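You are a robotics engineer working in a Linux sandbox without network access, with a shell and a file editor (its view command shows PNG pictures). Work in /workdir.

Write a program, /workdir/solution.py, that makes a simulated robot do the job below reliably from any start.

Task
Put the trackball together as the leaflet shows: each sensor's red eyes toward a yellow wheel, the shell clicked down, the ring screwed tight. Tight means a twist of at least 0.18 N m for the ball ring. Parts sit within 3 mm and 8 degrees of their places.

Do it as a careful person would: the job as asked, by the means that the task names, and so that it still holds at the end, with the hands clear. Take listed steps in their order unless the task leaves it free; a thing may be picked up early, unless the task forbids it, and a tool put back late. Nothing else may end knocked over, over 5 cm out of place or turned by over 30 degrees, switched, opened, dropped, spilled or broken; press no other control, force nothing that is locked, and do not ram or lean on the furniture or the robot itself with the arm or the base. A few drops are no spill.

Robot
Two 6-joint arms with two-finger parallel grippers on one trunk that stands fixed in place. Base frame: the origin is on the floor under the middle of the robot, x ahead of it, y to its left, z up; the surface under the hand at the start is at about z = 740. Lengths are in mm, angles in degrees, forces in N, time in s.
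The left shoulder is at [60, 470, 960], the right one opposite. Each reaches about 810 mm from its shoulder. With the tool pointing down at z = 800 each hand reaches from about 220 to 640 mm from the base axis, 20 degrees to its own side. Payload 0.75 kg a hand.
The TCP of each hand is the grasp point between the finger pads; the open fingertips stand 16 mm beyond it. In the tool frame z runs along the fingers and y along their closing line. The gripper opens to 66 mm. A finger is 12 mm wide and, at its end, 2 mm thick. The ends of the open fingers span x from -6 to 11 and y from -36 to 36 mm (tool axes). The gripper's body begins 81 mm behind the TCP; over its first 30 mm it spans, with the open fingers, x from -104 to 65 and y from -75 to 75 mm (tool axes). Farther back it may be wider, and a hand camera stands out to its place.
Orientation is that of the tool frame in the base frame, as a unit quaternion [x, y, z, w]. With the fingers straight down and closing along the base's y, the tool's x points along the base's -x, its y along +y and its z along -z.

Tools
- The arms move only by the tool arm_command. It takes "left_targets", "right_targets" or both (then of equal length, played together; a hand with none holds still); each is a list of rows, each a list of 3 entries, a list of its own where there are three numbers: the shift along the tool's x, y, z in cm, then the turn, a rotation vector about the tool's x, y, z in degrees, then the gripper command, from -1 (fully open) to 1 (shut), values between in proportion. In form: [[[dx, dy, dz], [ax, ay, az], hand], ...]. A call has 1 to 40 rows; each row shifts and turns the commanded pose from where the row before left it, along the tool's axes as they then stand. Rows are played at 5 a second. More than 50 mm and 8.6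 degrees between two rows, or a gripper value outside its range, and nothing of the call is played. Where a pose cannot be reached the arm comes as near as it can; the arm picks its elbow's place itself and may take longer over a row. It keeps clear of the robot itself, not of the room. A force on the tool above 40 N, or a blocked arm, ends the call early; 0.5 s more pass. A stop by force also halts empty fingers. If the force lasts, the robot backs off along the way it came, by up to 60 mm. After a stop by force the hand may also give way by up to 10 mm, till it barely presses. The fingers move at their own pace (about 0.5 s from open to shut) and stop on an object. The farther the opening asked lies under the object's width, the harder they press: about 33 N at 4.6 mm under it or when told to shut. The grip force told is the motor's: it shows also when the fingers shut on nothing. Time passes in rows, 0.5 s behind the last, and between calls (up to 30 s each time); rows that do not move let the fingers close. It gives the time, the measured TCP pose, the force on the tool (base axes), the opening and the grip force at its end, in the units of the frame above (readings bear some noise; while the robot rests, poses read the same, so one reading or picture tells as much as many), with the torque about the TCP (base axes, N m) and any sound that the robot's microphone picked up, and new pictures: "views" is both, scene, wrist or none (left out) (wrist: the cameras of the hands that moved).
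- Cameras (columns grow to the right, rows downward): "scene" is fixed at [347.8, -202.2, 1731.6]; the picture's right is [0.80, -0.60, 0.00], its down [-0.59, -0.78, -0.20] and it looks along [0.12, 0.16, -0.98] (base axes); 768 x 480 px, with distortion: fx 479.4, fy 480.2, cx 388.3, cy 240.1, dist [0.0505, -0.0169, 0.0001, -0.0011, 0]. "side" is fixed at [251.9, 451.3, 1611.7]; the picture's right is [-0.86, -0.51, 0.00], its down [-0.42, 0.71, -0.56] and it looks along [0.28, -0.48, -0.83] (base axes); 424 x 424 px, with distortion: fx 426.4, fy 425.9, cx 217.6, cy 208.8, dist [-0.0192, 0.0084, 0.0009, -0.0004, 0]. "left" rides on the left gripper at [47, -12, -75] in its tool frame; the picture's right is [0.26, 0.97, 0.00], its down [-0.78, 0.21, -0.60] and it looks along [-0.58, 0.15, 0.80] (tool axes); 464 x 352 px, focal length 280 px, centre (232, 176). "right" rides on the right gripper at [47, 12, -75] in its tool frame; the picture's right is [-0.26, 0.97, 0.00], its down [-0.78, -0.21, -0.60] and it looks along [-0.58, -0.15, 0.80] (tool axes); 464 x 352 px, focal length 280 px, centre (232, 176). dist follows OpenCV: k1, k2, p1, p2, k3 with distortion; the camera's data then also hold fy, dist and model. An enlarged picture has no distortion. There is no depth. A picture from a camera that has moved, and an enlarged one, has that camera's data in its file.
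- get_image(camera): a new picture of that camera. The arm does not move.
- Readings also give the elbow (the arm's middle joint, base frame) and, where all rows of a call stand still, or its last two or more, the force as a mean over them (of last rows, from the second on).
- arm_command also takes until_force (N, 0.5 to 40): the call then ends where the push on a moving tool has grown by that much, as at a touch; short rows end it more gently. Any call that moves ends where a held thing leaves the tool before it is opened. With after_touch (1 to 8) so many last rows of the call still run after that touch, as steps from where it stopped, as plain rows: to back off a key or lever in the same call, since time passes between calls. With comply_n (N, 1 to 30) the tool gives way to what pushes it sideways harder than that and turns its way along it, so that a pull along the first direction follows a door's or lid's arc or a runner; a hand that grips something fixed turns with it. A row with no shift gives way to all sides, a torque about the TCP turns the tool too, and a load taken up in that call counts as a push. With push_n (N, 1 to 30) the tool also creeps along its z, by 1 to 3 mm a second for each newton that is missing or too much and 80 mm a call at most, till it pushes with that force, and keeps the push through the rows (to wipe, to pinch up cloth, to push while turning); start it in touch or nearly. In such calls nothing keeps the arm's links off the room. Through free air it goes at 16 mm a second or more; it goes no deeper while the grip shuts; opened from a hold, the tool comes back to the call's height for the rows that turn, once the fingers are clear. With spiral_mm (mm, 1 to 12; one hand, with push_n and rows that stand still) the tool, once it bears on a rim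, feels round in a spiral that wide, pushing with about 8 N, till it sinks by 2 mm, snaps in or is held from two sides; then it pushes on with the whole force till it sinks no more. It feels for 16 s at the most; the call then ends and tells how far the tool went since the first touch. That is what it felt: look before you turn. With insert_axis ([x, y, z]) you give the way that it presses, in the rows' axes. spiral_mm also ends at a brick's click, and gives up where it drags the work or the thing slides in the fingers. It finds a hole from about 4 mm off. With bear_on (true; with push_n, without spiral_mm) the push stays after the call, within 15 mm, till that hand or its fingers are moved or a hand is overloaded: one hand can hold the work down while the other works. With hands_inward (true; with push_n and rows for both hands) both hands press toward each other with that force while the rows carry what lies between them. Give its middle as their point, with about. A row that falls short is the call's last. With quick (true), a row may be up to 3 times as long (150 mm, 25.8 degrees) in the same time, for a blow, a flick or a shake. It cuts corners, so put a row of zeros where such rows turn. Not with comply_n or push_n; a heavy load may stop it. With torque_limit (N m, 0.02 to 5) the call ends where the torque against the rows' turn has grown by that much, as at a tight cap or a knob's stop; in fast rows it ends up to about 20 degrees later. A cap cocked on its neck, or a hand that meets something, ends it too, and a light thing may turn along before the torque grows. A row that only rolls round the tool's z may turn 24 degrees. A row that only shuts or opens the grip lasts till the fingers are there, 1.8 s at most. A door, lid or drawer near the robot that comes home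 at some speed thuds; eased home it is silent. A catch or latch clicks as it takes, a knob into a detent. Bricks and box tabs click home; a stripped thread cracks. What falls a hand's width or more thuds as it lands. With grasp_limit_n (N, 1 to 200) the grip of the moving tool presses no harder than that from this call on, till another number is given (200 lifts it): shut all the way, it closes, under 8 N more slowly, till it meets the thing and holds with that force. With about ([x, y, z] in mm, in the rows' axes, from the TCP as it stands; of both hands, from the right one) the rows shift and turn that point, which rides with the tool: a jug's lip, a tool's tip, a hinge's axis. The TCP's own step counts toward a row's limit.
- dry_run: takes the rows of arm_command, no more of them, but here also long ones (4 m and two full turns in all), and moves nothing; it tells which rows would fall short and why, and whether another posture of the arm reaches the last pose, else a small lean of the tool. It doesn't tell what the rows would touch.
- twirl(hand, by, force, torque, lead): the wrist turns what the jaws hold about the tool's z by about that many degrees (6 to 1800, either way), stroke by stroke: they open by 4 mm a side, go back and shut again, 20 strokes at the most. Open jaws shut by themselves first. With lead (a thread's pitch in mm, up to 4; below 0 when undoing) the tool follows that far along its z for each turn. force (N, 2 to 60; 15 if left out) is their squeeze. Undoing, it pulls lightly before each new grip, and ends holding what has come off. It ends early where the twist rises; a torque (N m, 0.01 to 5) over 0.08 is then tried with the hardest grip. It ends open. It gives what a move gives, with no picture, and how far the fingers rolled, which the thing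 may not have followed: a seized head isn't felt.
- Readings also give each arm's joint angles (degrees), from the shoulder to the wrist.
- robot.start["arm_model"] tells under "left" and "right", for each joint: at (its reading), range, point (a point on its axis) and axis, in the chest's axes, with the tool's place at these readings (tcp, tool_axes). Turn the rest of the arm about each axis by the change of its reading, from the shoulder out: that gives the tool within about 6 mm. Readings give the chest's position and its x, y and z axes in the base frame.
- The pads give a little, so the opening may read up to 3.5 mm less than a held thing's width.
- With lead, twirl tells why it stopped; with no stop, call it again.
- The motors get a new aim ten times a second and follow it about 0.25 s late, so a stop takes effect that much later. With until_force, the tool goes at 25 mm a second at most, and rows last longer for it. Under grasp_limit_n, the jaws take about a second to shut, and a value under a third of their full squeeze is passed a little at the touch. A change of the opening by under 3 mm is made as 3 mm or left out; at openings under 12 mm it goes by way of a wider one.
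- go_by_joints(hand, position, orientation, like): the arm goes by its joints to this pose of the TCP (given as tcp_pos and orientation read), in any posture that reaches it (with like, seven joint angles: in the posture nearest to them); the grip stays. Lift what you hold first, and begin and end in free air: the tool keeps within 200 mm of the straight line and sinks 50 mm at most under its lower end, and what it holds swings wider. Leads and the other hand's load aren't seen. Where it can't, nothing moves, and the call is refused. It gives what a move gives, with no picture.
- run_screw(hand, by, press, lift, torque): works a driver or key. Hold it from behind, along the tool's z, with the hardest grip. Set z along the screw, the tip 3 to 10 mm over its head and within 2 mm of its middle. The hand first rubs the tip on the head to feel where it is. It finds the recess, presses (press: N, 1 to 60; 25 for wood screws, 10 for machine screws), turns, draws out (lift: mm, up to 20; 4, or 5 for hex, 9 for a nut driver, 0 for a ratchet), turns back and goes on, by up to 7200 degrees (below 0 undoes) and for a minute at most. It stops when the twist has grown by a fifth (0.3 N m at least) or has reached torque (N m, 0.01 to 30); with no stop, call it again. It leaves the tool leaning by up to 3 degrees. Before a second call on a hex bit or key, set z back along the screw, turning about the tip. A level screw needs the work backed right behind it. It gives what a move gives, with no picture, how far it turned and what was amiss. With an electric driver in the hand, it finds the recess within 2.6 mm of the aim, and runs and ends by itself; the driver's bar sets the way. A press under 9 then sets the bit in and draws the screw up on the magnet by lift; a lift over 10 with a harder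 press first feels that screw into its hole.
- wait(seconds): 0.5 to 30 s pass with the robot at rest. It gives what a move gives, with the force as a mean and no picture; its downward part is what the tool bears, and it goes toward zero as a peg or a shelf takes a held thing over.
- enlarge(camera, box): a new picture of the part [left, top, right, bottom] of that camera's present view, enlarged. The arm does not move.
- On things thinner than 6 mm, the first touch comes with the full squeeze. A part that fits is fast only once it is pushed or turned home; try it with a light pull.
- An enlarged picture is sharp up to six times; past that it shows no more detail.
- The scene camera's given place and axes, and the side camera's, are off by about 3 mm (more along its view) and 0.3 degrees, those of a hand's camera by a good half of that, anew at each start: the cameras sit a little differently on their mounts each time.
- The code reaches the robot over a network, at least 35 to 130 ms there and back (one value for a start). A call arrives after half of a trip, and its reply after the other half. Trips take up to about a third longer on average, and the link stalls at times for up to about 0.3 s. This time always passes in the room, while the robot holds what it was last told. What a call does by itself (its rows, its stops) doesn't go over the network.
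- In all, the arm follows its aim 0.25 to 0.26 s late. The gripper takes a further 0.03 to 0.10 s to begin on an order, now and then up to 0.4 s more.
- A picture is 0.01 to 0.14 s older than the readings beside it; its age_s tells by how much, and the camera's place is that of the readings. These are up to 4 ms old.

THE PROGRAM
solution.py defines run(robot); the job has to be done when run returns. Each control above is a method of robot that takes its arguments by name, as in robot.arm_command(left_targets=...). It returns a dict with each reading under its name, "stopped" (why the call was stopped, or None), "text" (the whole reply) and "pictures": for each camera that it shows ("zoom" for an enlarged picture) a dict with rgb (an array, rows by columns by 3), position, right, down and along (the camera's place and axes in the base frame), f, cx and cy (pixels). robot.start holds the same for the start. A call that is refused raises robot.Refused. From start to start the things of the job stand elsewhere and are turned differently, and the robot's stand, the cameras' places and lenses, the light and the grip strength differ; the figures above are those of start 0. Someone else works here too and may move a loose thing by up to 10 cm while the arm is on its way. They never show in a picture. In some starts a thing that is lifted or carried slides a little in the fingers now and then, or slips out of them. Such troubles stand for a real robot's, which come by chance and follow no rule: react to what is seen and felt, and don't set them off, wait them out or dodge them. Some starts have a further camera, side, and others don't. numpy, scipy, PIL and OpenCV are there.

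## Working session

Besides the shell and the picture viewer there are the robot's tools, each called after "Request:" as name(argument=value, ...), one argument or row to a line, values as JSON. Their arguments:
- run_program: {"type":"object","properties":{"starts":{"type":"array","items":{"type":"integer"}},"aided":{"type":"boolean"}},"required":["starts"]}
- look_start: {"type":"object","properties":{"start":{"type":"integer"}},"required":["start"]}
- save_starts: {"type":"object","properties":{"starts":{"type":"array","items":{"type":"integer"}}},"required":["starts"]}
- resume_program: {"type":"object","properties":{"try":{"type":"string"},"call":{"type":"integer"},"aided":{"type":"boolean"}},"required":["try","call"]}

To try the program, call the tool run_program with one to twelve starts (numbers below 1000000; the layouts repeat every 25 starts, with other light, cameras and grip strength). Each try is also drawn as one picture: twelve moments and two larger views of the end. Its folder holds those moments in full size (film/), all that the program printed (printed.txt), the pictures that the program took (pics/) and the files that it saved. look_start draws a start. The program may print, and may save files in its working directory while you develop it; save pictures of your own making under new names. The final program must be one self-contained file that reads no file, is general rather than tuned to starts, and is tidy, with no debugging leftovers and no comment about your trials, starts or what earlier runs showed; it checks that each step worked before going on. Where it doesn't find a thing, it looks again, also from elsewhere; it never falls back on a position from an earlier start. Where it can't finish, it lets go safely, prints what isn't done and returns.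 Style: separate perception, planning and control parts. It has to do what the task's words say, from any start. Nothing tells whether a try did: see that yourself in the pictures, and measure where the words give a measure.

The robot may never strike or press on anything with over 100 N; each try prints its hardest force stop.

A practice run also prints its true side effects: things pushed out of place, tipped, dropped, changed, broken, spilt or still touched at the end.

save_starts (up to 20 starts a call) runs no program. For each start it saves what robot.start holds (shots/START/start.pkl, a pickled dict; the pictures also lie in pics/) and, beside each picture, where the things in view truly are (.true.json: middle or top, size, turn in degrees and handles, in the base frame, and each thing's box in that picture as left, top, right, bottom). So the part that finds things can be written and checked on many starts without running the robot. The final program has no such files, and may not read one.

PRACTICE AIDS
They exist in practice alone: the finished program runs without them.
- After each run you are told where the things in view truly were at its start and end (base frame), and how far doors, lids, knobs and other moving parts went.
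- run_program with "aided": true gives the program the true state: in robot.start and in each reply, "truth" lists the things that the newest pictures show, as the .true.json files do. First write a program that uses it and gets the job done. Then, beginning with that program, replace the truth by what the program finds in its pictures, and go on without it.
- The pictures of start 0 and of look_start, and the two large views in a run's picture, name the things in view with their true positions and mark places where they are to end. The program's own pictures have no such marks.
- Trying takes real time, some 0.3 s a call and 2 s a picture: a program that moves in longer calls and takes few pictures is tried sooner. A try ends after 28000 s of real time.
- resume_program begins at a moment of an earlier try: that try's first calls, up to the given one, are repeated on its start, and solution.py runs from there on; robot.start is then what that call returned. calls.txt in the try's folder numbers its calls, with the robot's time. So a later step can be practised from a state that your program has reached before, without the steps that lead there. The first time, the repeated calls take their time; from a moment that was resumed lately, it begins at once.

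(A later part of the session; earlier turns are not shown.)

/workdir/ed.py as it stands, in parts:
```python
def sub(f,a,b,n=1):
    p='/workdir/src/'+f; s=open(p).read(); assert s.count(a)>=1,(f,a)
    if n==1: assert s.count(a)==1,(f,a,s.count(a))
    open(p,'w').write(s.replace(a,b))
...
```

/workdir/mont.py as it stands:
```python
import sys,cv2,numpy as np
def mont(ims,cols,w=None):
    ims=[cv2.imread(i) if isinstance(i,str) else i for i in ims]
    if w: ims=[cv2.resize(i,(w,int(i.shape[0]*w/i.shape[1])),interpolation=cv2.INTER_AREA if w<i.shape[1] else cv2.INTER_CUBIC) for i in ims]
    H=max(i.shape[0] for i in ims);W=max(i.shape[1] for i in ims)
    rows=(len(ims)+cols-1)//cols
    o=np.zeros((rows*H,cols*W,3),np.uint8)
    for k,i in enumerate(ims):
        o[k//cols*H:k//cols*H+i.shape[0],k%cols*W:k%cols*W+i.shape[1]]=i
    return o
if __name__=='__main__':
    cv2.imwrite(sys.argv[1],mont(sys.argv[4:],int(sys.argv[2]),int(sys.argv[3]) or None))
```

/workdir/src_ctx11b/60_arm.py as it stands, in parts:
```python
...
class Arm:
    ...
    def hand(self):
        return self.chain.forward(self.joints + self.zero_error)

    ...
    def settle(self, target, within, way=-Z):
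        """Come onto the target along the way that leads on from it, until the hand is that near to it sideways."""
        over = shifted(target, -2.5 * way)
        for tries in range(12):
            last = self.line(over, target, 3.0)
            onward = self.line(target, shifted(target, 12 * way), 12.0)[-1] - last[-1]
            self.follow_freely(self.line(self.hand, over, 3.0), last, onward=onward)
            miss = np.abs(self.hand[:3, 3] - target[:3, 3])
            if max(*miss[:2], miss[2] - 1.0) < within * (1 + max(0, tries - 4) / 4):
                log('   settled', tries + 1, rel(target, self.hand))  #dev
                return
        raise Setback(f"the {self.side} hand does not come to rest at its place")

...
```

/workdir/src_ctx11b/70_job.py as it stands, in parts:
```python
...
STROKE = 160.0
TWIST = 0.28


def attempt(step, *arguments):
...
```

View /workdir/runs/052_start219/film.png

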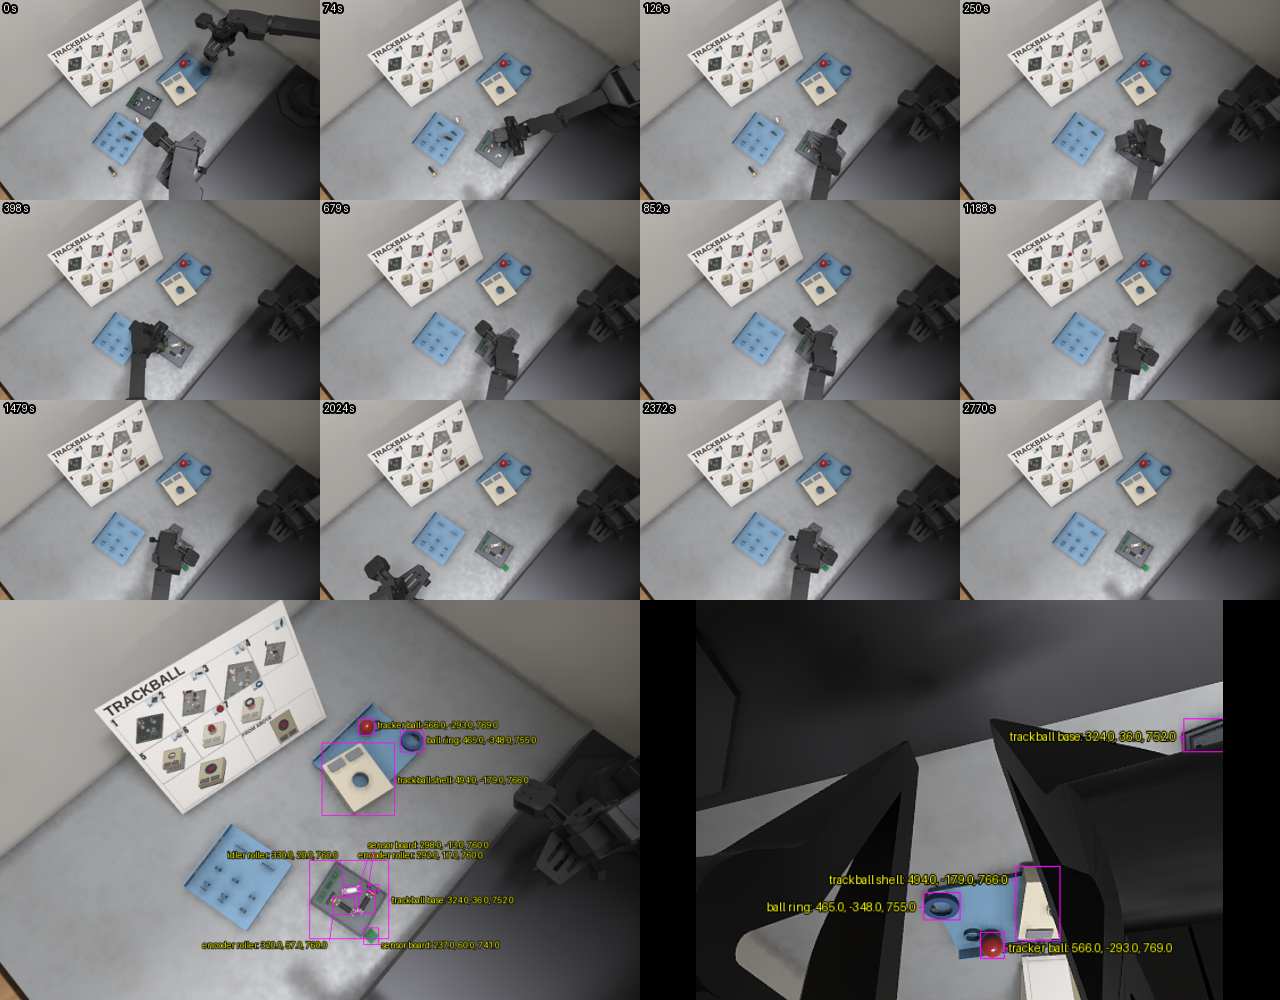

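```bash
cd /workdir; awk '{print $1,$2,$4}' runs/052_start219/calls.txt | sed -n 170,420p | awk '{printf "%s:%s:%s  ", $1,$2,substr($3,1,4)} NR%10==0{print ""}'; echo; ls runs/052_start219/pics | grep png | tr '\n' ' ' | cut -c1-2600; cat src/12_dev.py; grep -n '#dev' src/*.py
```

```text
170:295.1:arm_  171:296.7:arm_  172:298.3:arm_  173:299.6:arm_  174:301.9:arm_  175:303.1:arm_  176:304.1:arm_  177:305.6:arm_  178:308.6:arm_  179:308.7:enla  
180:311.8:arm_  181:320.5:arm_  182:321.9:arm_  183:324.4:arm_  184:324.5:enla  185:326.4:arm_  186:326.6:enla  187:326.9:enla  188:329.7:arm_  189:331.5:arm_  
190:333.5:arm_  191:335.3:arm_  192:337.0:arm_  193:338.6:arm_  194:340.2:arm_  195:341.9:arm_  196:343.3:arm_  197:343.4:enla  198:345.3:arm_  199:346.8:arm_  
200:349.7:arm_  201:349.8:enla  202:350.1:enla  203:353.1:arm_  204:356.7:arm_  205:359.0:arm_  206:359.1:enla  207:359.5:enla  208:361.7:arm_  209:361.9:enla  
210:364.4:arm_  211:366.2:arm_  212:367.9:arm_  213:369.5:arm_  214:371.1:arm_  215:372.2:arm_  216:373.2:arm_  217:374.8:arm_  218:377.9:arm_  219:378.0:enla  
220:381.0:arm_  221:386.3:arm_  222:388.5:arm_  223:388.6:enla  224:390.7:arm_  225:390.8:enla  226:391.3:enla  227:394.0:arm_  228:396.1:arm_  229:398.2:arm_  
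230:400.3:arm_  231:402.1:arm_  232:403.9:arm_  233:405.8:arm_  234:407.6:arm_  235:409.4:arm_  236:411.3:arm_  237:413.1:arm_  238:414.7:arm_  239:416.4:arm_  
240:417.6:arm_  241:417.7:enla  242:418.3:enla  243:420.7:arm_  244:422.6:arm_  245:424.4:arm_  246:426.2:arm_  247:428.1:arm_  248:429.9:arm_  249:431.7:arm_  
250:433.6:arm_  251:435.4:arm_  252:437.2:arm_  253:439.0:arm_  254:440.9:arm_  255:443.5:arm_  256:448.2:arm_  257:449.0:go_b  258:449.9:go_b  259:450.0:enla  
260:450.1:enla  261:450.2:enla  262:450.4:enla  263:450.5:enla  264:450.7:enla  265:459.8:arm_  266:462.1:arm_  267:462.2:enla  268:464.5:arm_  269:464.6:enla  
270:464.9:enla  271:467.4:arm_  272:469.3:arm_  273:471.1:arm_  274:473.1:arm_  275:475.2:arm_  276:477.2:arm_  277:479.2:arm_  278:481.3:arm_  279:483.3:arm_  
280:485.3:arm_  281:487.4:arm_  282:489.4:arm_  283:491.0:arm_  284:492.6:arm_  285:494.3:arm_  286:495.7:arm_  287:495.8:enla  288:496.4:enla  289:498.8:arm_  
290:500.7:arm_  291:502.5:arm_  292:504.3:arm_  293:506.2:arm_  294:508.0:arm_  295:509.8:arm_  296:511.9:arm_  297:513.7:arm_  298:515.5:arm_  299:517.4:arm_  
300:519.2:arm_  301:521.8:arm_  302:526.3:arm_  303:527.1:go_b  304:528.0:go_b  305:528.1:enla  306:528.2:enla  307:528.4:enla  308:528.5:enla  309:528.7:enla  
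310:528.8:enla  311:537.6:arm_  312:539.9:arm_  313:540.0:enla  314:542.5:arm_  315:542.6:enla  316:543.2:enla  317:546.0:arm_  318:547.8:arm_  319:549.8:arm_  
320:551.9:arm_  321:553.9:arm_  322:555.9:arm_  323:557.8:arm_  324:559.6:arm_  325:561.2:arm_  326:562.8:arm_  327:564.1:arm_  328:564.2:enla  329:564.8:enla  
330:567.3:arm_  331:569.1:arm_  332:570.9:arm_  333:572.8:arm_  334:574.8:arm_  335:576.8:arm_  336:578.9:arm_  337:580.7:arm_  338:582.5:arm_  339:584.4:arm_  
340:586.2:arm_  341:587.8:arm_  342:589.5:arm_  343:590.7:arm_  344:590.9:enla  345:591.4:enla  346:593.9:arm_  347:595.7:arm_  348:597.5:arm_  349:599.4:arm_  
350:601.2:arm_  351:603.0:arm_  352:604.9:arm_  353:606.7:arm_  354:608.5:arm_  355:610.4:arm_  356:612.2:arm_  357:613.8:arm_  358:615.4:arm_  359:616.7:arm_  
360:616.8:enla  361:617.4:enla  362:620.0:arm_  363:621.8:arm_  364:623.6:arm_  365:625.5:arm_  366:627.3:arm_  367:629.3:arm_  368:631.6:arm_  369:633.8:arm_  
370:636.0:arm_  371:638.3:arm_  372:640.3:arm_  373:642.3:arm_  374:645.2:arm_  375:649.8:arm_  376:650.7:go_b  377:651.5:go_b  378:651.6:enla  379:651.8:enla  
380:651.9:enla  381:652.0:enla  382:652.2:enla  383:652.3:enla  384:661.0:arm_  385:662.3:arm_  386:663.5:arm_  387:667.5:arm_  388:668.4:go_b  389:669.2:go_b  
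390:669.4:enla  391:669.5:enla  392:669.7:enla  393:669.8:enla  394:670.0:enla  395:670.1:enla  396:678.9:arm_  397:680.8:arm_  398:680.9:enla  399:683.5:arm_  
400:692.1:arm_  401:694.0:arm_  402:696.2:arm_  403:696.3:enla  404:699.0:arm_  405:707.7:arm_  406:709.4:arm_  407:710.2:go_b  408:711.0:go_b  409:711.1:enla  
410:711.3:enla  411:711.4:enla  412:711.6:enla  413:711.7:enla  414:711.9:enla  415:721.2:arm_  416:723.0:arm_  417:723.2:enla  418:725.6:arm_  419:734.3:arm_  
420:736.1:arm_  
000_left.png 000_right.png 000_scene.png 000_side.png 002_left.png 004_left.png 008_right.png 010_right.png 013_zoom.png 014_zoom.png 015_zoom.png 016_zoom.png 017_zoom.png 018_zoom.png 022_zoom.png 025_zoom.png 060_zoom.png 067_zoom.png 072_zoom.png 073_zoom.png 076_zoom.png 086_zoom.png 091_zoom.png 093_zoom.png 094_zoom.png 1001_zoom.png 1002_zoom.png 1003_zoom.png 1004_zoom.png 1005_zoom.png 1006_zoom.png 1010_zoom.png 1011_zoom.png 1016_zoom.png 1017_zoom.png 1021_zoom.png 1022_zoom.png 1026_zoom.png 1027_zoom.png 1031_zoom.png 1036_zoom.png 1037_zoom.png 1038_zoom.png 1039_zoom.png 1040_zoom.png 1041_zoom.png 1045_zoom.png 1046_zoom.png 1050_zoom.png 1051_zoom.png 1055_zoom.png 1056_zoom.png 1061_zoom.png 1062_zoom.png 1065_zoom.png 1066_zoom.png 1067_zoom.png 1068_zoom.png 1069_zoom.png 1070_zoom.png 1072_zoom.png 1073_zoom.png 1074_zoom.png 1075_zoom.png 1077_zoom.png 1078_zoom.png 1079_zoom.png 107_zoom.png 1080_zoom.png 1081_zoom.png 1082_zoom.png 1085_zoom.png 1086_zoom.png 108_zoom.png 1090_zoom.png 1091_zoom.png 1095_zoom.png 1096_zoom.png 1100_zoom.png 1101_zoom.png 1104_zoom.png 1105_zoom.png 1106_zoom.png 1107_zoom.png 1108_zoom.png 1109_zoom.png 1112_zoom.png 1113_zoom.png 1114_zoom.png 1115_zoom.png 1117_zoom.png 1118_zoom.png 1119_zoom.png 1120_zoom.png 1121_zoom.png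 1122_zoom.png 1125_zoom.png 1126_zoom.png 1130_zoom.png 1131_zoom.png 1135_zoom.png 1140_zoom.png 1141_zoom.png 1142_zoom.png 1143_zoom.png 1144_zoom.png 1145_zoom.png 1149_zoom.png 114_zoom.png 1150_zoom.png 1154_zoom.png 1155_zoom.png 1159_zoom.png 1160_zoom.png 1165_zoom.png 1166_zoom.png 1169_zoom.png 116_zoom.png 1170_zoom.png 1171_zoom.png 1172_zoom.png 1173_zoom.png 1174_zoom.png 1176_zoom.png 1177_zoom.png 1178_zoom.png 1179_zoom.png 1181_zoom.png 1182_zoom.png 1183_zoom.png 1184_zoom.png 1185_zoom.png 1186_zoom.png 1189_zoom.png 1190_zoom.png 1194_zoom.png 1195_zoom.png 1199_zoom.png 1204_zoom.png 1205_zoom.png 1206_zoom.png 1207_zoom.png 1208_zoom.png 1209_zoom.png 1213_zoom.png 1214_zoom.png 1218_zoom.png 1219_zoom.png 1224_zoom.png 1225_zoom.png 1229_zoom.png 1233_zoom.png 1234_zoom.png 1235_zoom.png 1236_zoom.png 1237_zoom.png 1238_zoom.png 1242_zoom.png 1243_zoom.png 1247_zoom.png 1248_zoom.png 124_zoom.png 1252_zoom.png 1253_zoom.png 1257_zoom.png 1258_zoom.png 1261_zoom.png 1262_zoom.png 1263_zoom.png 1264_zoom.png 1265_zoom.png 1266_zoom.png 1268_zoom.png 1269_zoom.png 1270_zoom.png 1271_zoom.png 1273_zoom.png 1274_zoom.png 1275_zoom.png 1276_zoom.png 1277_zoom.png 1278_zoom.png 1281_zoom.png 1282_zoom.png 1287_zoom.png 1288_zoom.png 1292_zoom.png 1297_zoo
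import pickle  #dev
CLOCK, NOTES = [0.0], [0]  #dev
np.set_printoptions(suppress=True, precision=2, linewidth=200)  #dev
def log(*words): print('%4d' % CLOCK[0], *words, file=open('log.txt', 'a'))  #dev
def fmt(F): return '[%.1f %.1f %.1f | %.1f %.1f yaw %.1f]' % (*F[:3, 3], *np.degrees(np.arcsin(F[2, :2])), heading(F[:3, 0]))  #dev
def rel(A, B): D = inv(A) @ B; return '(%.2f %.2f %.2f | %.1f %.1f %.1f)' % (*D[:3, 3], *turn_of(D[:3, :3]))  #dev
def name_of(shape): return KINDS[shape].name if shape in KINDS else 'fingers'  #dev
def note(view, shape, guesses, others, fit, radius, swing, text):  #dev
    NOTES[0] += 1  #dev
    log('  see#%d' % NOTES[0], name_of(shape), 'r%d' % radius, text, 'n%d' % fit.count, rel(guesses[0], fit.frame))  #dev
    rest = [(name_of(s), f, abs(s.corners[:, 1]).min() * 2 + 0.1) for s, f in others]  #dev
    pickle.dump((view.picture, view.frame, name_of(shape), guesses, rest, fit.frame, radius, swing), open('see_%03d.pkl' % NOTES[0], 'wb'))  #dev
src/12_dev.py:1:import pickle  #dev
src/12_dev.py:2:CLOCK, NOTES = [0.0], [0]  #dev
src/12_dev.py:3:np.set_printoptions(suppress=True, precision=2, linewidth=200)  #dev
src/12_dev.py:4:def log(*words): print('%4d' % CLOCK[0], *words, file=open('log.txt', 'a'))  #dev
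src/12_dev.py:5:def fmt(F): return '[%.1f %.1f %.1f | %.1f %.1f yaw %.1f]' % (*F[:3, 3], *np.degrees(np.arcsin(F[2, :2])), heading(F[:3, 0]))  #dev
src/12_dev.py:6:def rel(A, B): D = inv(A) @ B; return '(%.2f %.2f %.2f | %.1f %.1f %.1f)' % (*D[:3, 3], *turn_of(D[:3, :3]))  #dev
src/12_dev.py:7:def name_of(shape): return KINDS[shape].name if shape in KINDS else 'fingers'  #dev
src/12_dev.py:8:def note(view, shape, guesses, others, fit, radius, swing, text):  #dev
src/12_dev.py:9:    NOTES[0] += 1  #dev
src/12_dev.py:10:    log('  see#%d' % NOTES[0], name_of(shape), 'r%d' % radius, text, 'n%d' % fit.count, rel(guesses[0], fit.frame))  #dev
src/12_dev.py:11:    rest = [(name_of(s), f, abs(s.corners[:, 1]).min() * 2 + 0.1) for s, f in others]  #dev
src/12_dev.py:12:    pickle.dump((view.picture, view.frame, name_of(shape), guesses, rest, fit.frame, radius, swing), open('see_%03d.pkl' % NOTES[0], 'wb'))  #dev
src/36_handcam.py:33:    log('mount', arm.side, '%.2f' % best.score, rel(np.eye(4), best.frame))  #dev
src/36_handcam.py:76:    note(view, shape, guesses, others, fit, radius, swing, 's%.2f l%.2f /%d' % (fit.score, alike, len(fits)))  #dev
src/60_arm.py:48:        CLOCK[0] = reply["time_s"]  #dev
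src/60_arm.py:49:        if "heard" in reply["text"]: log('   SOUND', [l for l in reply['text'].splitlines() if 'heard' in l][:2])  #dev
src/60_arm.py:61:            log(reply["text"])  #dev
src/60_arm.py:231:                log('   settled', tries + 1, rel(target, self.hand))  #dev
src/60_arm.py:250:            log('      sink', rel(target, self.hand), 'lag %.1f' % lag, self.force)  #dev
src/60_arm.py:280:            log('      haul', (target - self.hand)[:3, 3], lag, self.force, self.opening)  #dev
src/70_job.py:16:        log(f"Setback: {setback}.")  #dev
src/70_job.py:102:                log('survey', camera, ' '.join('%s(%.0f %.0f %.0f;%.0f)%.1f' % (name_of(t.shape)[:8], *t.place, heading(t.frame[:3, 0]), c) for c, t in sightings))  #dev
src/70_job.py:117:                log('survey', arm.side, ' '.join('%s(%.0f %.0f %.0f;%.0f)%.1f' % (name_of(t.shape)[:8], *t.place, heading(t.frame[:3, 0]), c) for c, t in sightings))  #dev
src/70_job.py:144:        log('   base', fmt(bench.base.frame), arm.zero_error)  #dev
src/70_job.py:172:            log('   rested', self.bench.sunk(shape, seen), fmt(known))  #dev
src/70_job.py:194:        log('   gave way', distance, twist)  #dev
src/70_job.py:257:        log('pick', name_of(thing.shape), arm.side, fmt(thing.frame), 'cost %.0f' % pick.cost, 'w', pick.handling.width, pick.opening, 'prog', pick.progress, 'tilt %.0f' % angle((thing.frame @ pick.offset)[:3, 2], -Z))  #dev
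src/70_job.py:263:            log('   at', rel(hand, arm.hand))  #dev
src/70_job.py:265:        log('   width', arm.opening)  #dev
src/70_job.py:320:            log('   lifted', (arm.hand - lifted)[:3, 3], arm.force)  #dev
src/70_job.py:363:            log('   stance %.0f' % stance.cost, rel(self.bench.part_in(seat).frame, stance.hand @ arm.load.frame))  #dev
src/70_job.py:367:            log('   down', rel(self.bench.part_in(seat).frame, arm.carried.frame))  #dev
src/70_job.py:375:        log('seat', name_of(seat.shape), arm.side)  #dev
src/70_job.py:397:                    log('      press', force, rel(hand, arm.hand), arm.force)  #dev
src/70_job.py:412:        log('stand', fmt(self.bench.part_in(stand).frame))  #dev
src/70_job.py:424:        log('lay down', name_of(arm.load.shape), fmt(stance.hand))  #dev
src/70_job.py:448:            log('stroke', _, 'idle %.2f' % idle, 'height %.1f' % height, 'width', arm.opening)  #dev
src/70_job.py:476:            log('      roll %.1f j6 %.1f twist %.2f' % (step, arm.rolled, arm.twist), arm.force)  #dev
```

```bash
cd /workdir; ls runs/052_start219/pics | grep png | sort -n | awk -F_ '$1>=270 && $1<=560' | tr '\n' ' '; sed -n 220,260p runs/052_start219/calls.txt | tr '\n' ';'
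```

```text
281_zoom.png 282_zoom.png 301_zoom.png 302_zoom.png 303_zoom.png 304_zoom.png 305_zoom.png 306_zoom.png 309_zoom.png 311_zoom.png 312_zoom.png 331_zoom.png 332_zoom.png 350_zoom.png 351_zoom.png 352_zoom.png 353_zoom.png 354_zoom.png 355_zoom.png 358_zoom.png 360_zoom.png 361_zoom.png 374_zoom.png 375_zoom.png 391_zoom.png 392_zoom.png 408_zoom.png 409_zoom.png 427_zoom.png 428_zoom.png 429_zoom.png 430_zoom.png 431_zoom.png 432_zoom.png 439_zoom.png 440_zoom.png 441_zoom.png 442_zoom.png 443_zoom.png 444_zoom.png 448_zoom.png 453_zoom.png 459_zoom.png 460_zoom.png 461_zoom.png 462_zoom.png 463_zoom.png 464_zoom.png 468_zoom.png 473_zoom.png 479_zoom.png 480_zoom.png 481_zoom.png 482_zoom.png 483_zoom.png 484_zoom.png 489_zoom.png 490_zoom.png 494_zoom.png 495_zoom.png 499_zoom.png 500_zoom.png 504_zoom.png 510_zoom.png 511_zoom.png 512_zoom.png 513_zoom.png 514_zoom.png 515_zoom.png 519_zoom.png 520_zoom.png 524_zoom.png 525_zoom.png 530_zoom.png 535_zoom.png 536_zoom.png 537_zoom.png 538_zoom.png 539_zoom.png 540_zoom.png 544_zoom.png 545_zoom.png 550_zoom.png 551_zoom.png 555_zoom.png 556_zoom.png 560_zoom.png 220 381.0 s arm_command;221 386.3 s arm_command;222 388.5 s arm_command;223 388.6 s enlarge;224 390.7 s arm_command;225 390.8 s enlarge;226 391.3 s enlarge;227 394.0 s arm_command;228 396.1 s arm_command;229 398.2 s arm_command;230 400.3 s arm_command;231 402.1 s arm_command;232 403.9 s arm_command;233 405.8 s arm_command;234 407.6 s arm_command;235 409.4 s arm_command;236 411.3 s arm_command;237 413.1 s arm_command;238 414.7 s arm_command;239 416.4 s arm_command;240 417.6 s arm_command;241 417.7 s enlarge;242 418.3 s enlarge;243 420.7 s arm_command;244 422.6 s arm_command;245 424.4 s arm_command;246 426.2 s arm_command;247 428.1 s arm_command;248 429.9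 s arm_command;249 431.7 s arm_command;250 433.6 s arm_command;251 435.4 s arm_command;252 437.2 s arm_command;253 439.0 s arm_command;254 440.9 s arm_command;255 443.5 s arm_command;256 448.2 s arm_command;257 449.0 s go_by_joints;258 449.9 s go_by_joints;259 450.0 s enlarge;260 450.1 s enlarge;
```

```bash
cd /workdir; python mont.py v/fin2.png 4 400 runs/052_start219/pics/{281,282,309,311,312,331,332,374,375,391,392,408,409,448,453,504}_zoom.png
```

```text
(no output)
```

View /workdir/v/fin2.png

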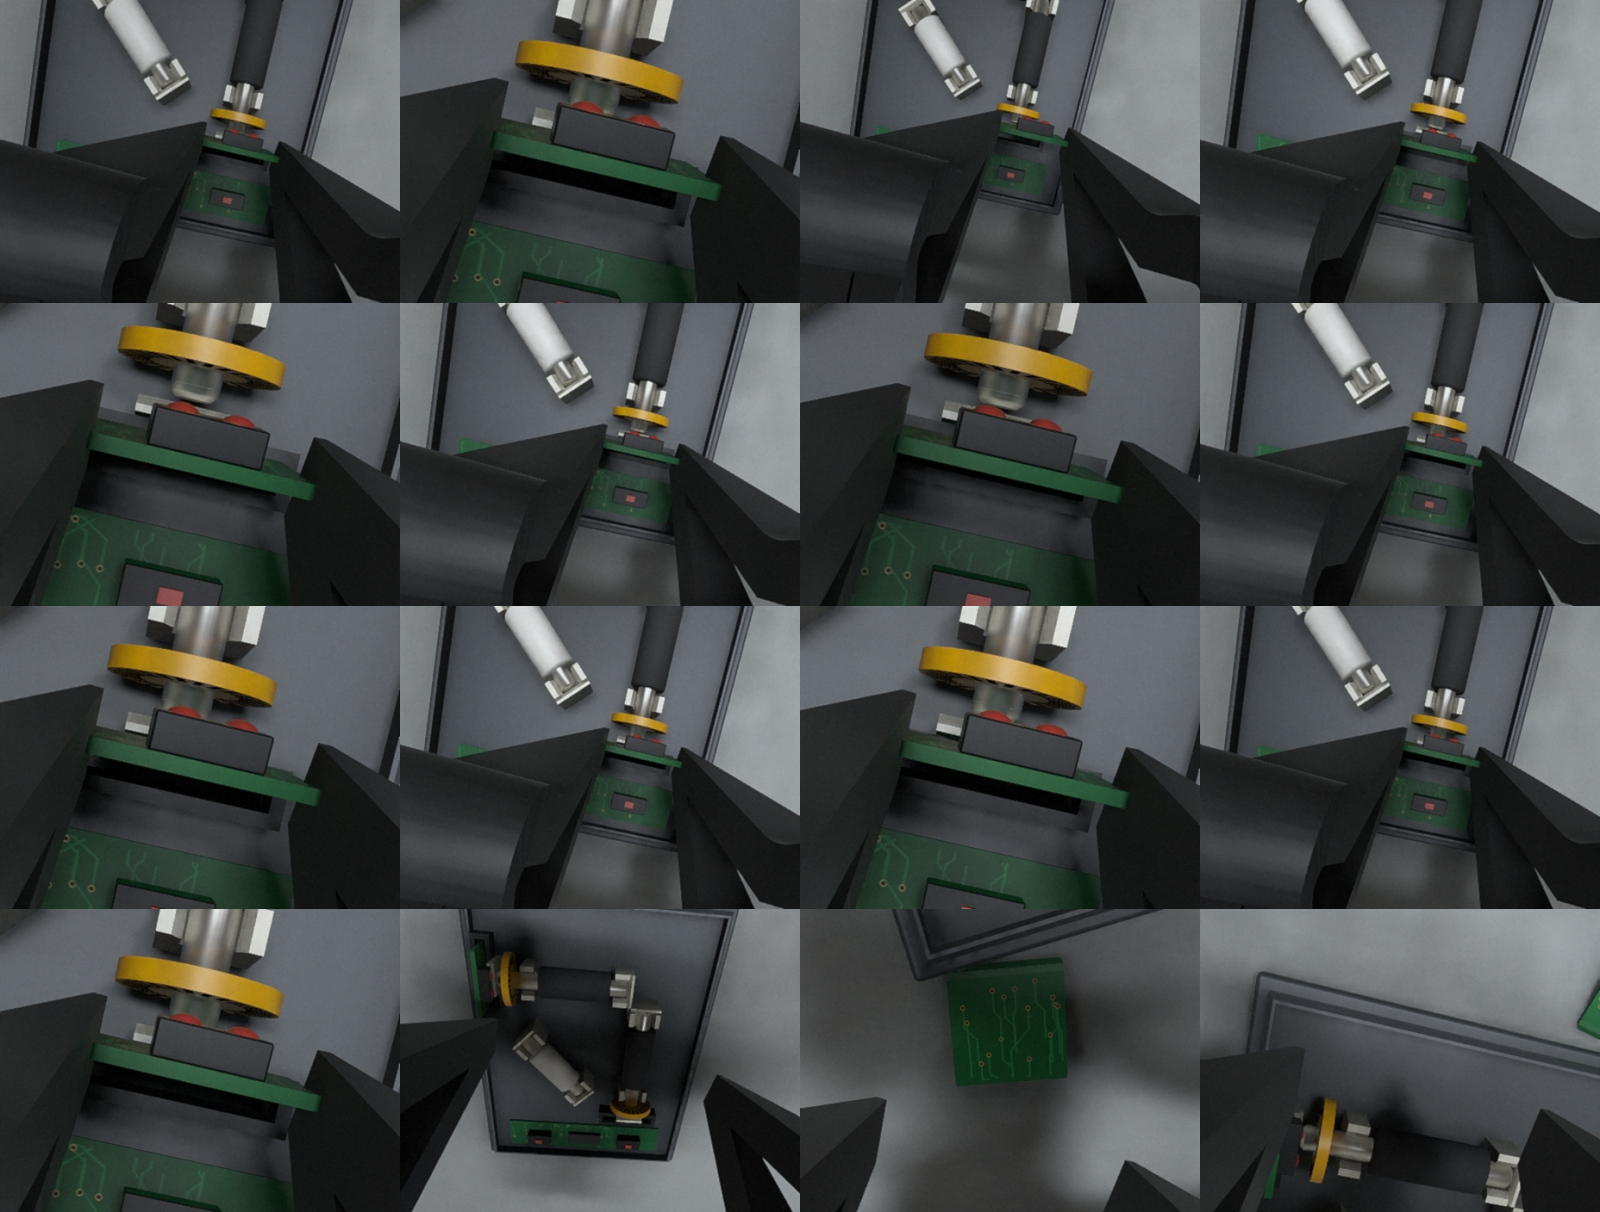

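```bash
cd /workdir; cp -r src src_ctx12a; cat ed.py; sed -n 220,238p src/60_arm.py; python - <<'E'
from ed import *
sub('src/60_arm.py','''            miss = np.abs(self.hand[:3, 3] - target[:3, 3])
''','''            miss = np.abs(self.hand[:3, 3] - target[:3, 3])
            log('      try', (self.hand - target)[:3, 3], 'q', self.joints, 'dq', self.joints + self.zero_error - last[-1], 'on', onward, 'sag', self.sag, self.force)  #dev
''')
sub('src/70_job.py','''TWIST = 0.28
''','''TWIST = 0.28
MOST_SETBACKS = 4  #dev
''')
E
python build.py
```

```text
def sub(f,a,b,n=1):
    p='/workdir/src/'+f; s=open(p).read(); assert s.count(a)>=1,(f,a)
    if n==1: assert s.count(a)==1,(f,a,s.count(a))
    open(p,'w').write(s.replace(a,b))
def block(f,start,end,new):
    p='/workdir/src/'+f; s=open(p).read(); assert s.count(start)==1,(f,start,s.count(start)); i=s.index(start); j=s.index(end,i+1) if end else len(s)
    open(p,'w').write(s[:i]+new+s[j:])
        self.aim = aim

    def settle(self, target, within, way=-Z):
        """Come onto the target along the way that leads on from it, until the hand is that near to it sideways."""
        over = shifted(target, -2.5 * way)
        for tries in range(12):
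            last = self.line(over, target, 3.0)
            onward = self.line(target, shifted(target, 12 * way), 12.0)[-1] - last[-1]
            self.follow_freely(self.line(self.hand, over, 3.0), last, onward=onward)
            miss = np.abs(self.hand[:3, 3] - target[:3, 3])
            if max(*miss[:2], miss[2] - 1.0) < within * (1 + max(0, tries - 4) / 4):
                log('   settled', tries + 1, rel(target, self.hand))  #dev
                return
        raise Setback(f"the {self.side} hand does not come to rest at its place")

    def nudge(self, shift):
        """Shift the aim slowly without turning it, which the arm does most truly."""
        count = int(np.ceil(np.linalg.norm(shift) / 0.9))
        self.play([shifted(self.aim, shift * (k + 1) / count) for k in range(count)])
2289 lines devTraceback (most recent call last):
  File "<stdin>", line 2, in <module>
  File "/workdir/ed.py", line 2, in sub
    p='/workdir/src/'+f; s=open(p).read(); assert s.count(a)>=1,(f,a)
                           ~~~~^^^
FileNotFoundError: [Errno 2] No such file or directory: '/workdir/src/src/60_arm.py'
```

```bash
cd /workdir; python - <<'E'
from ed import *
sub('60_arm.py','''            miss = np.abs(self.hand[:3, 3] - target[:3, 3])
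''','''            miss = np.abs(self.hand[:3, 3] - target[:3, 3])
            log('      try', (self.hand - target)[:3, 3], 'q', self.joints, 'dq', self.joints + self.zero_error - last[-1], 'on', onward, 'sag', self.sag, self.force)  #dev
''')
sub('70_job.py','''TWIST = 0.28
''','''TWIST = 0.28
MOST_SETBACKS = 4  #dev
''')
E
python build.py
```

```text
2291 lines dev
```

Request:
run_program(
  starts=[219,19,44],
)

```text
start 219: the program ran to its end; ended at 1073 s after 662 calls; force stops 0; side effects: none; picture: runs/053_start219/film.png
truly, at the start (base frame, mm): trackball base middle [569.0, -24.0, 752.0], turned 103.0 degrees; encoder roller middle [453.0, 281.0, 748.0], turned -5.0 degrees; sensor board middle [573.0, 120.0, 762.0], turned -80.0 degrees; encoder roller middle [505.0, 143.0, 758.0], turned -161.0 degrees; sensor board middle [500.0, 107.0, 762.0], turned -80.0 degrees; idler roller middle [534.0, 56.0, 746.0], turned -27.0 degrees; tracker ball middle [566.0, -293.0, 769.0], turned 5.0 degrees; trackball shell middle [494.0, -179.0, 766.0], turned 76.0 degrees; ball ring middle [465.0, -348.0, 755.0], turned -138.0 degrees; shell holder middle [520.0, -250.0, 754.0], turned -90.0 degrees; roller holder middle [532.0, 166.0, 754.0], turned -80.0 degrees
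truly, at the end (base frame, mm): trackball base middle [324.0, 36.0, 752.0], turned 103.0 degrees; encoder roller middle [319.0, 58.0, 760.0], turned -167.0 degrees; sensor board middle [349.0, 64.0, 760.0], turned -167.0 degrees; encoder roller middle [293.0, 15.0, 760.0], turned 103.0 degrees; sensor board middle [300.0, -14.0, 760.0], turned 103.0 degrees; idler roller middle [331.0, 21.0, 760.0], turned 58.0 degrees; tracker ball middle [312.0, 33.0, 771.0], turned -10.0 degrees; trackball shell middle [324.0, 36.0, 764.0], turned 103.0 degrees; ball ring middle [312.0, 33.0, 780.0], turned 57.0 degrees
Setback: the left hand does not come to rest at its place.
Setback: the left hand does not come to rest at its place.
Setback: the right arm was stopped in row 8 (right hand): the held thing left the tool; the commanded pose is now the measured one.
The trackball is assembled.

start 19: the program ran to its end; ended at 793 s after 510 calls; force stops 0; side effects: none; picture: runs/053_start19/film.png
truly, at the start (base frame, mm): trackball base middle [569.0, -24.0, 752.0], turned 103.0 degrees; encoder roller middle [453.0, 281.0, 748.0], turned -5.0 degrees; sensor board middle [573.0, 120.0, 762.0], turned -80.0 degrees; encoder roller middle [505.0, 143.0, 758.0], turned -161.0 degrees; sensor board middle [500.0, 107.0, 762.0], turned -80.0 degrees; idler roller middle [534.0, 56.0, 746.0], turned -27.0 degrees; tracker ball middle [566.0, -293.0, 769.0], turned 5.0 degrees; trackball shell middle [494.0, -179.0, 766.0], turned 76.0 degrees; ball ring middle [465.0, -348.0, 755.0], turned -138.0 degrees; shell holder middle [520.0, -250.0, 754.0], turned -90.0 degrees; roller holder middle [532.0, 166.0, 754.0], turned -80.0 degrees
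truly, at the end (base frame, mm): trackball base middle [313.0, 38.0, 752.0], turned 76.0 degrees; encoder roller middle [276.0, 34.0, 760.0], turned 76.0 degrees; sensor board middle [348.0, 52.0, 760.0], turned 166.0 degrees; encoder roller middle [319.0, 60.0, 760.0], turned 166.0 degrees; sensor board middle [269.0, 5.0, 760.0], turned 76.0 degrees; idler roller middle [313.0, 22.0, 760.0], turned 31.0 degrees; tracker ball middle [301.0, 41.0, 771.0], turned 17.0 degrees; trackball shell middle [313.0, 38.0, 764.0], turned 76.0 degrees; ball ring middle [301.0, 41.0, 780.0], turned 123.0 degrees
Setback: the right arm was stopped in row 1 (right hand): the held thing left the tool; the commanded pose is now the measured one.
The trackball is assembled.

start 44: the program ran to its end; ended at 881 s after 533 calls; force stops 0; side effects: none; picture: runs/053_start44/film.png
truly, at the start (base frame, mm): trackball base middle [569.0, -24.0, 752.0], turned 103.0 degrees; encoder roller middle [453.0, 281.0, 748.0], turned -5.0 degrees; sensor board middle [573.0, 120.0, 762.0], turned -80.0 degrees; encoder roller middle [505.0, 143.0, 758.0], turned -161.0 degrees; sensor board middle [500.0, 107.0, 762.0], turned -80.0 degrees; idler roller middle [534.0, 56.0, 746.0], turned -27.0 degrees; tracker ball middle [566.0, -293.0, 769.0], turned 5.0 degrees; trackball shell middle [494.0, -179.0, 766.0], turned 76.0 degrees; ball ring middle [465.0, -348.0, 755.0], turned -138.0 degrees; roller holder middle [532.0, 166.0, 754.0], turned -80.0 degrees; shell holder middle [520.0, -250.0, 754.0], turned -90.0 degrees
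truly, at the end (base frame, mm): trackball base middle [267.0, 50.0, 752.0], turned 99.0 degrees; encoder roller middle [264.0, 73.0, 760.0], turned -171.0 degrees; sensor board middle [293.0, 77.0, 760.0], turned -171.0 degrees; encoder roller middle [234.0, 32.0, 760.0], turned 99.0 degrees; sensor board middle [239.0, 2.0, 760.0], turned 99.0 degrees; idler roller middle [272.0, 35.0, 760.0], turned -126.0 degrees; tracker ball middle [254.0, 48.0, 771.0], turned 10.0 degrees; trackball shell middle [267.0, 50.0, 764.0], turned 99.0 degrees; ball ring middle [254.0, 48.0, 780.0], turned 37.0 degrees
Setback: the grip on the base failed.
Setback: the grip on the base failed.
The trackball is assembled.
```

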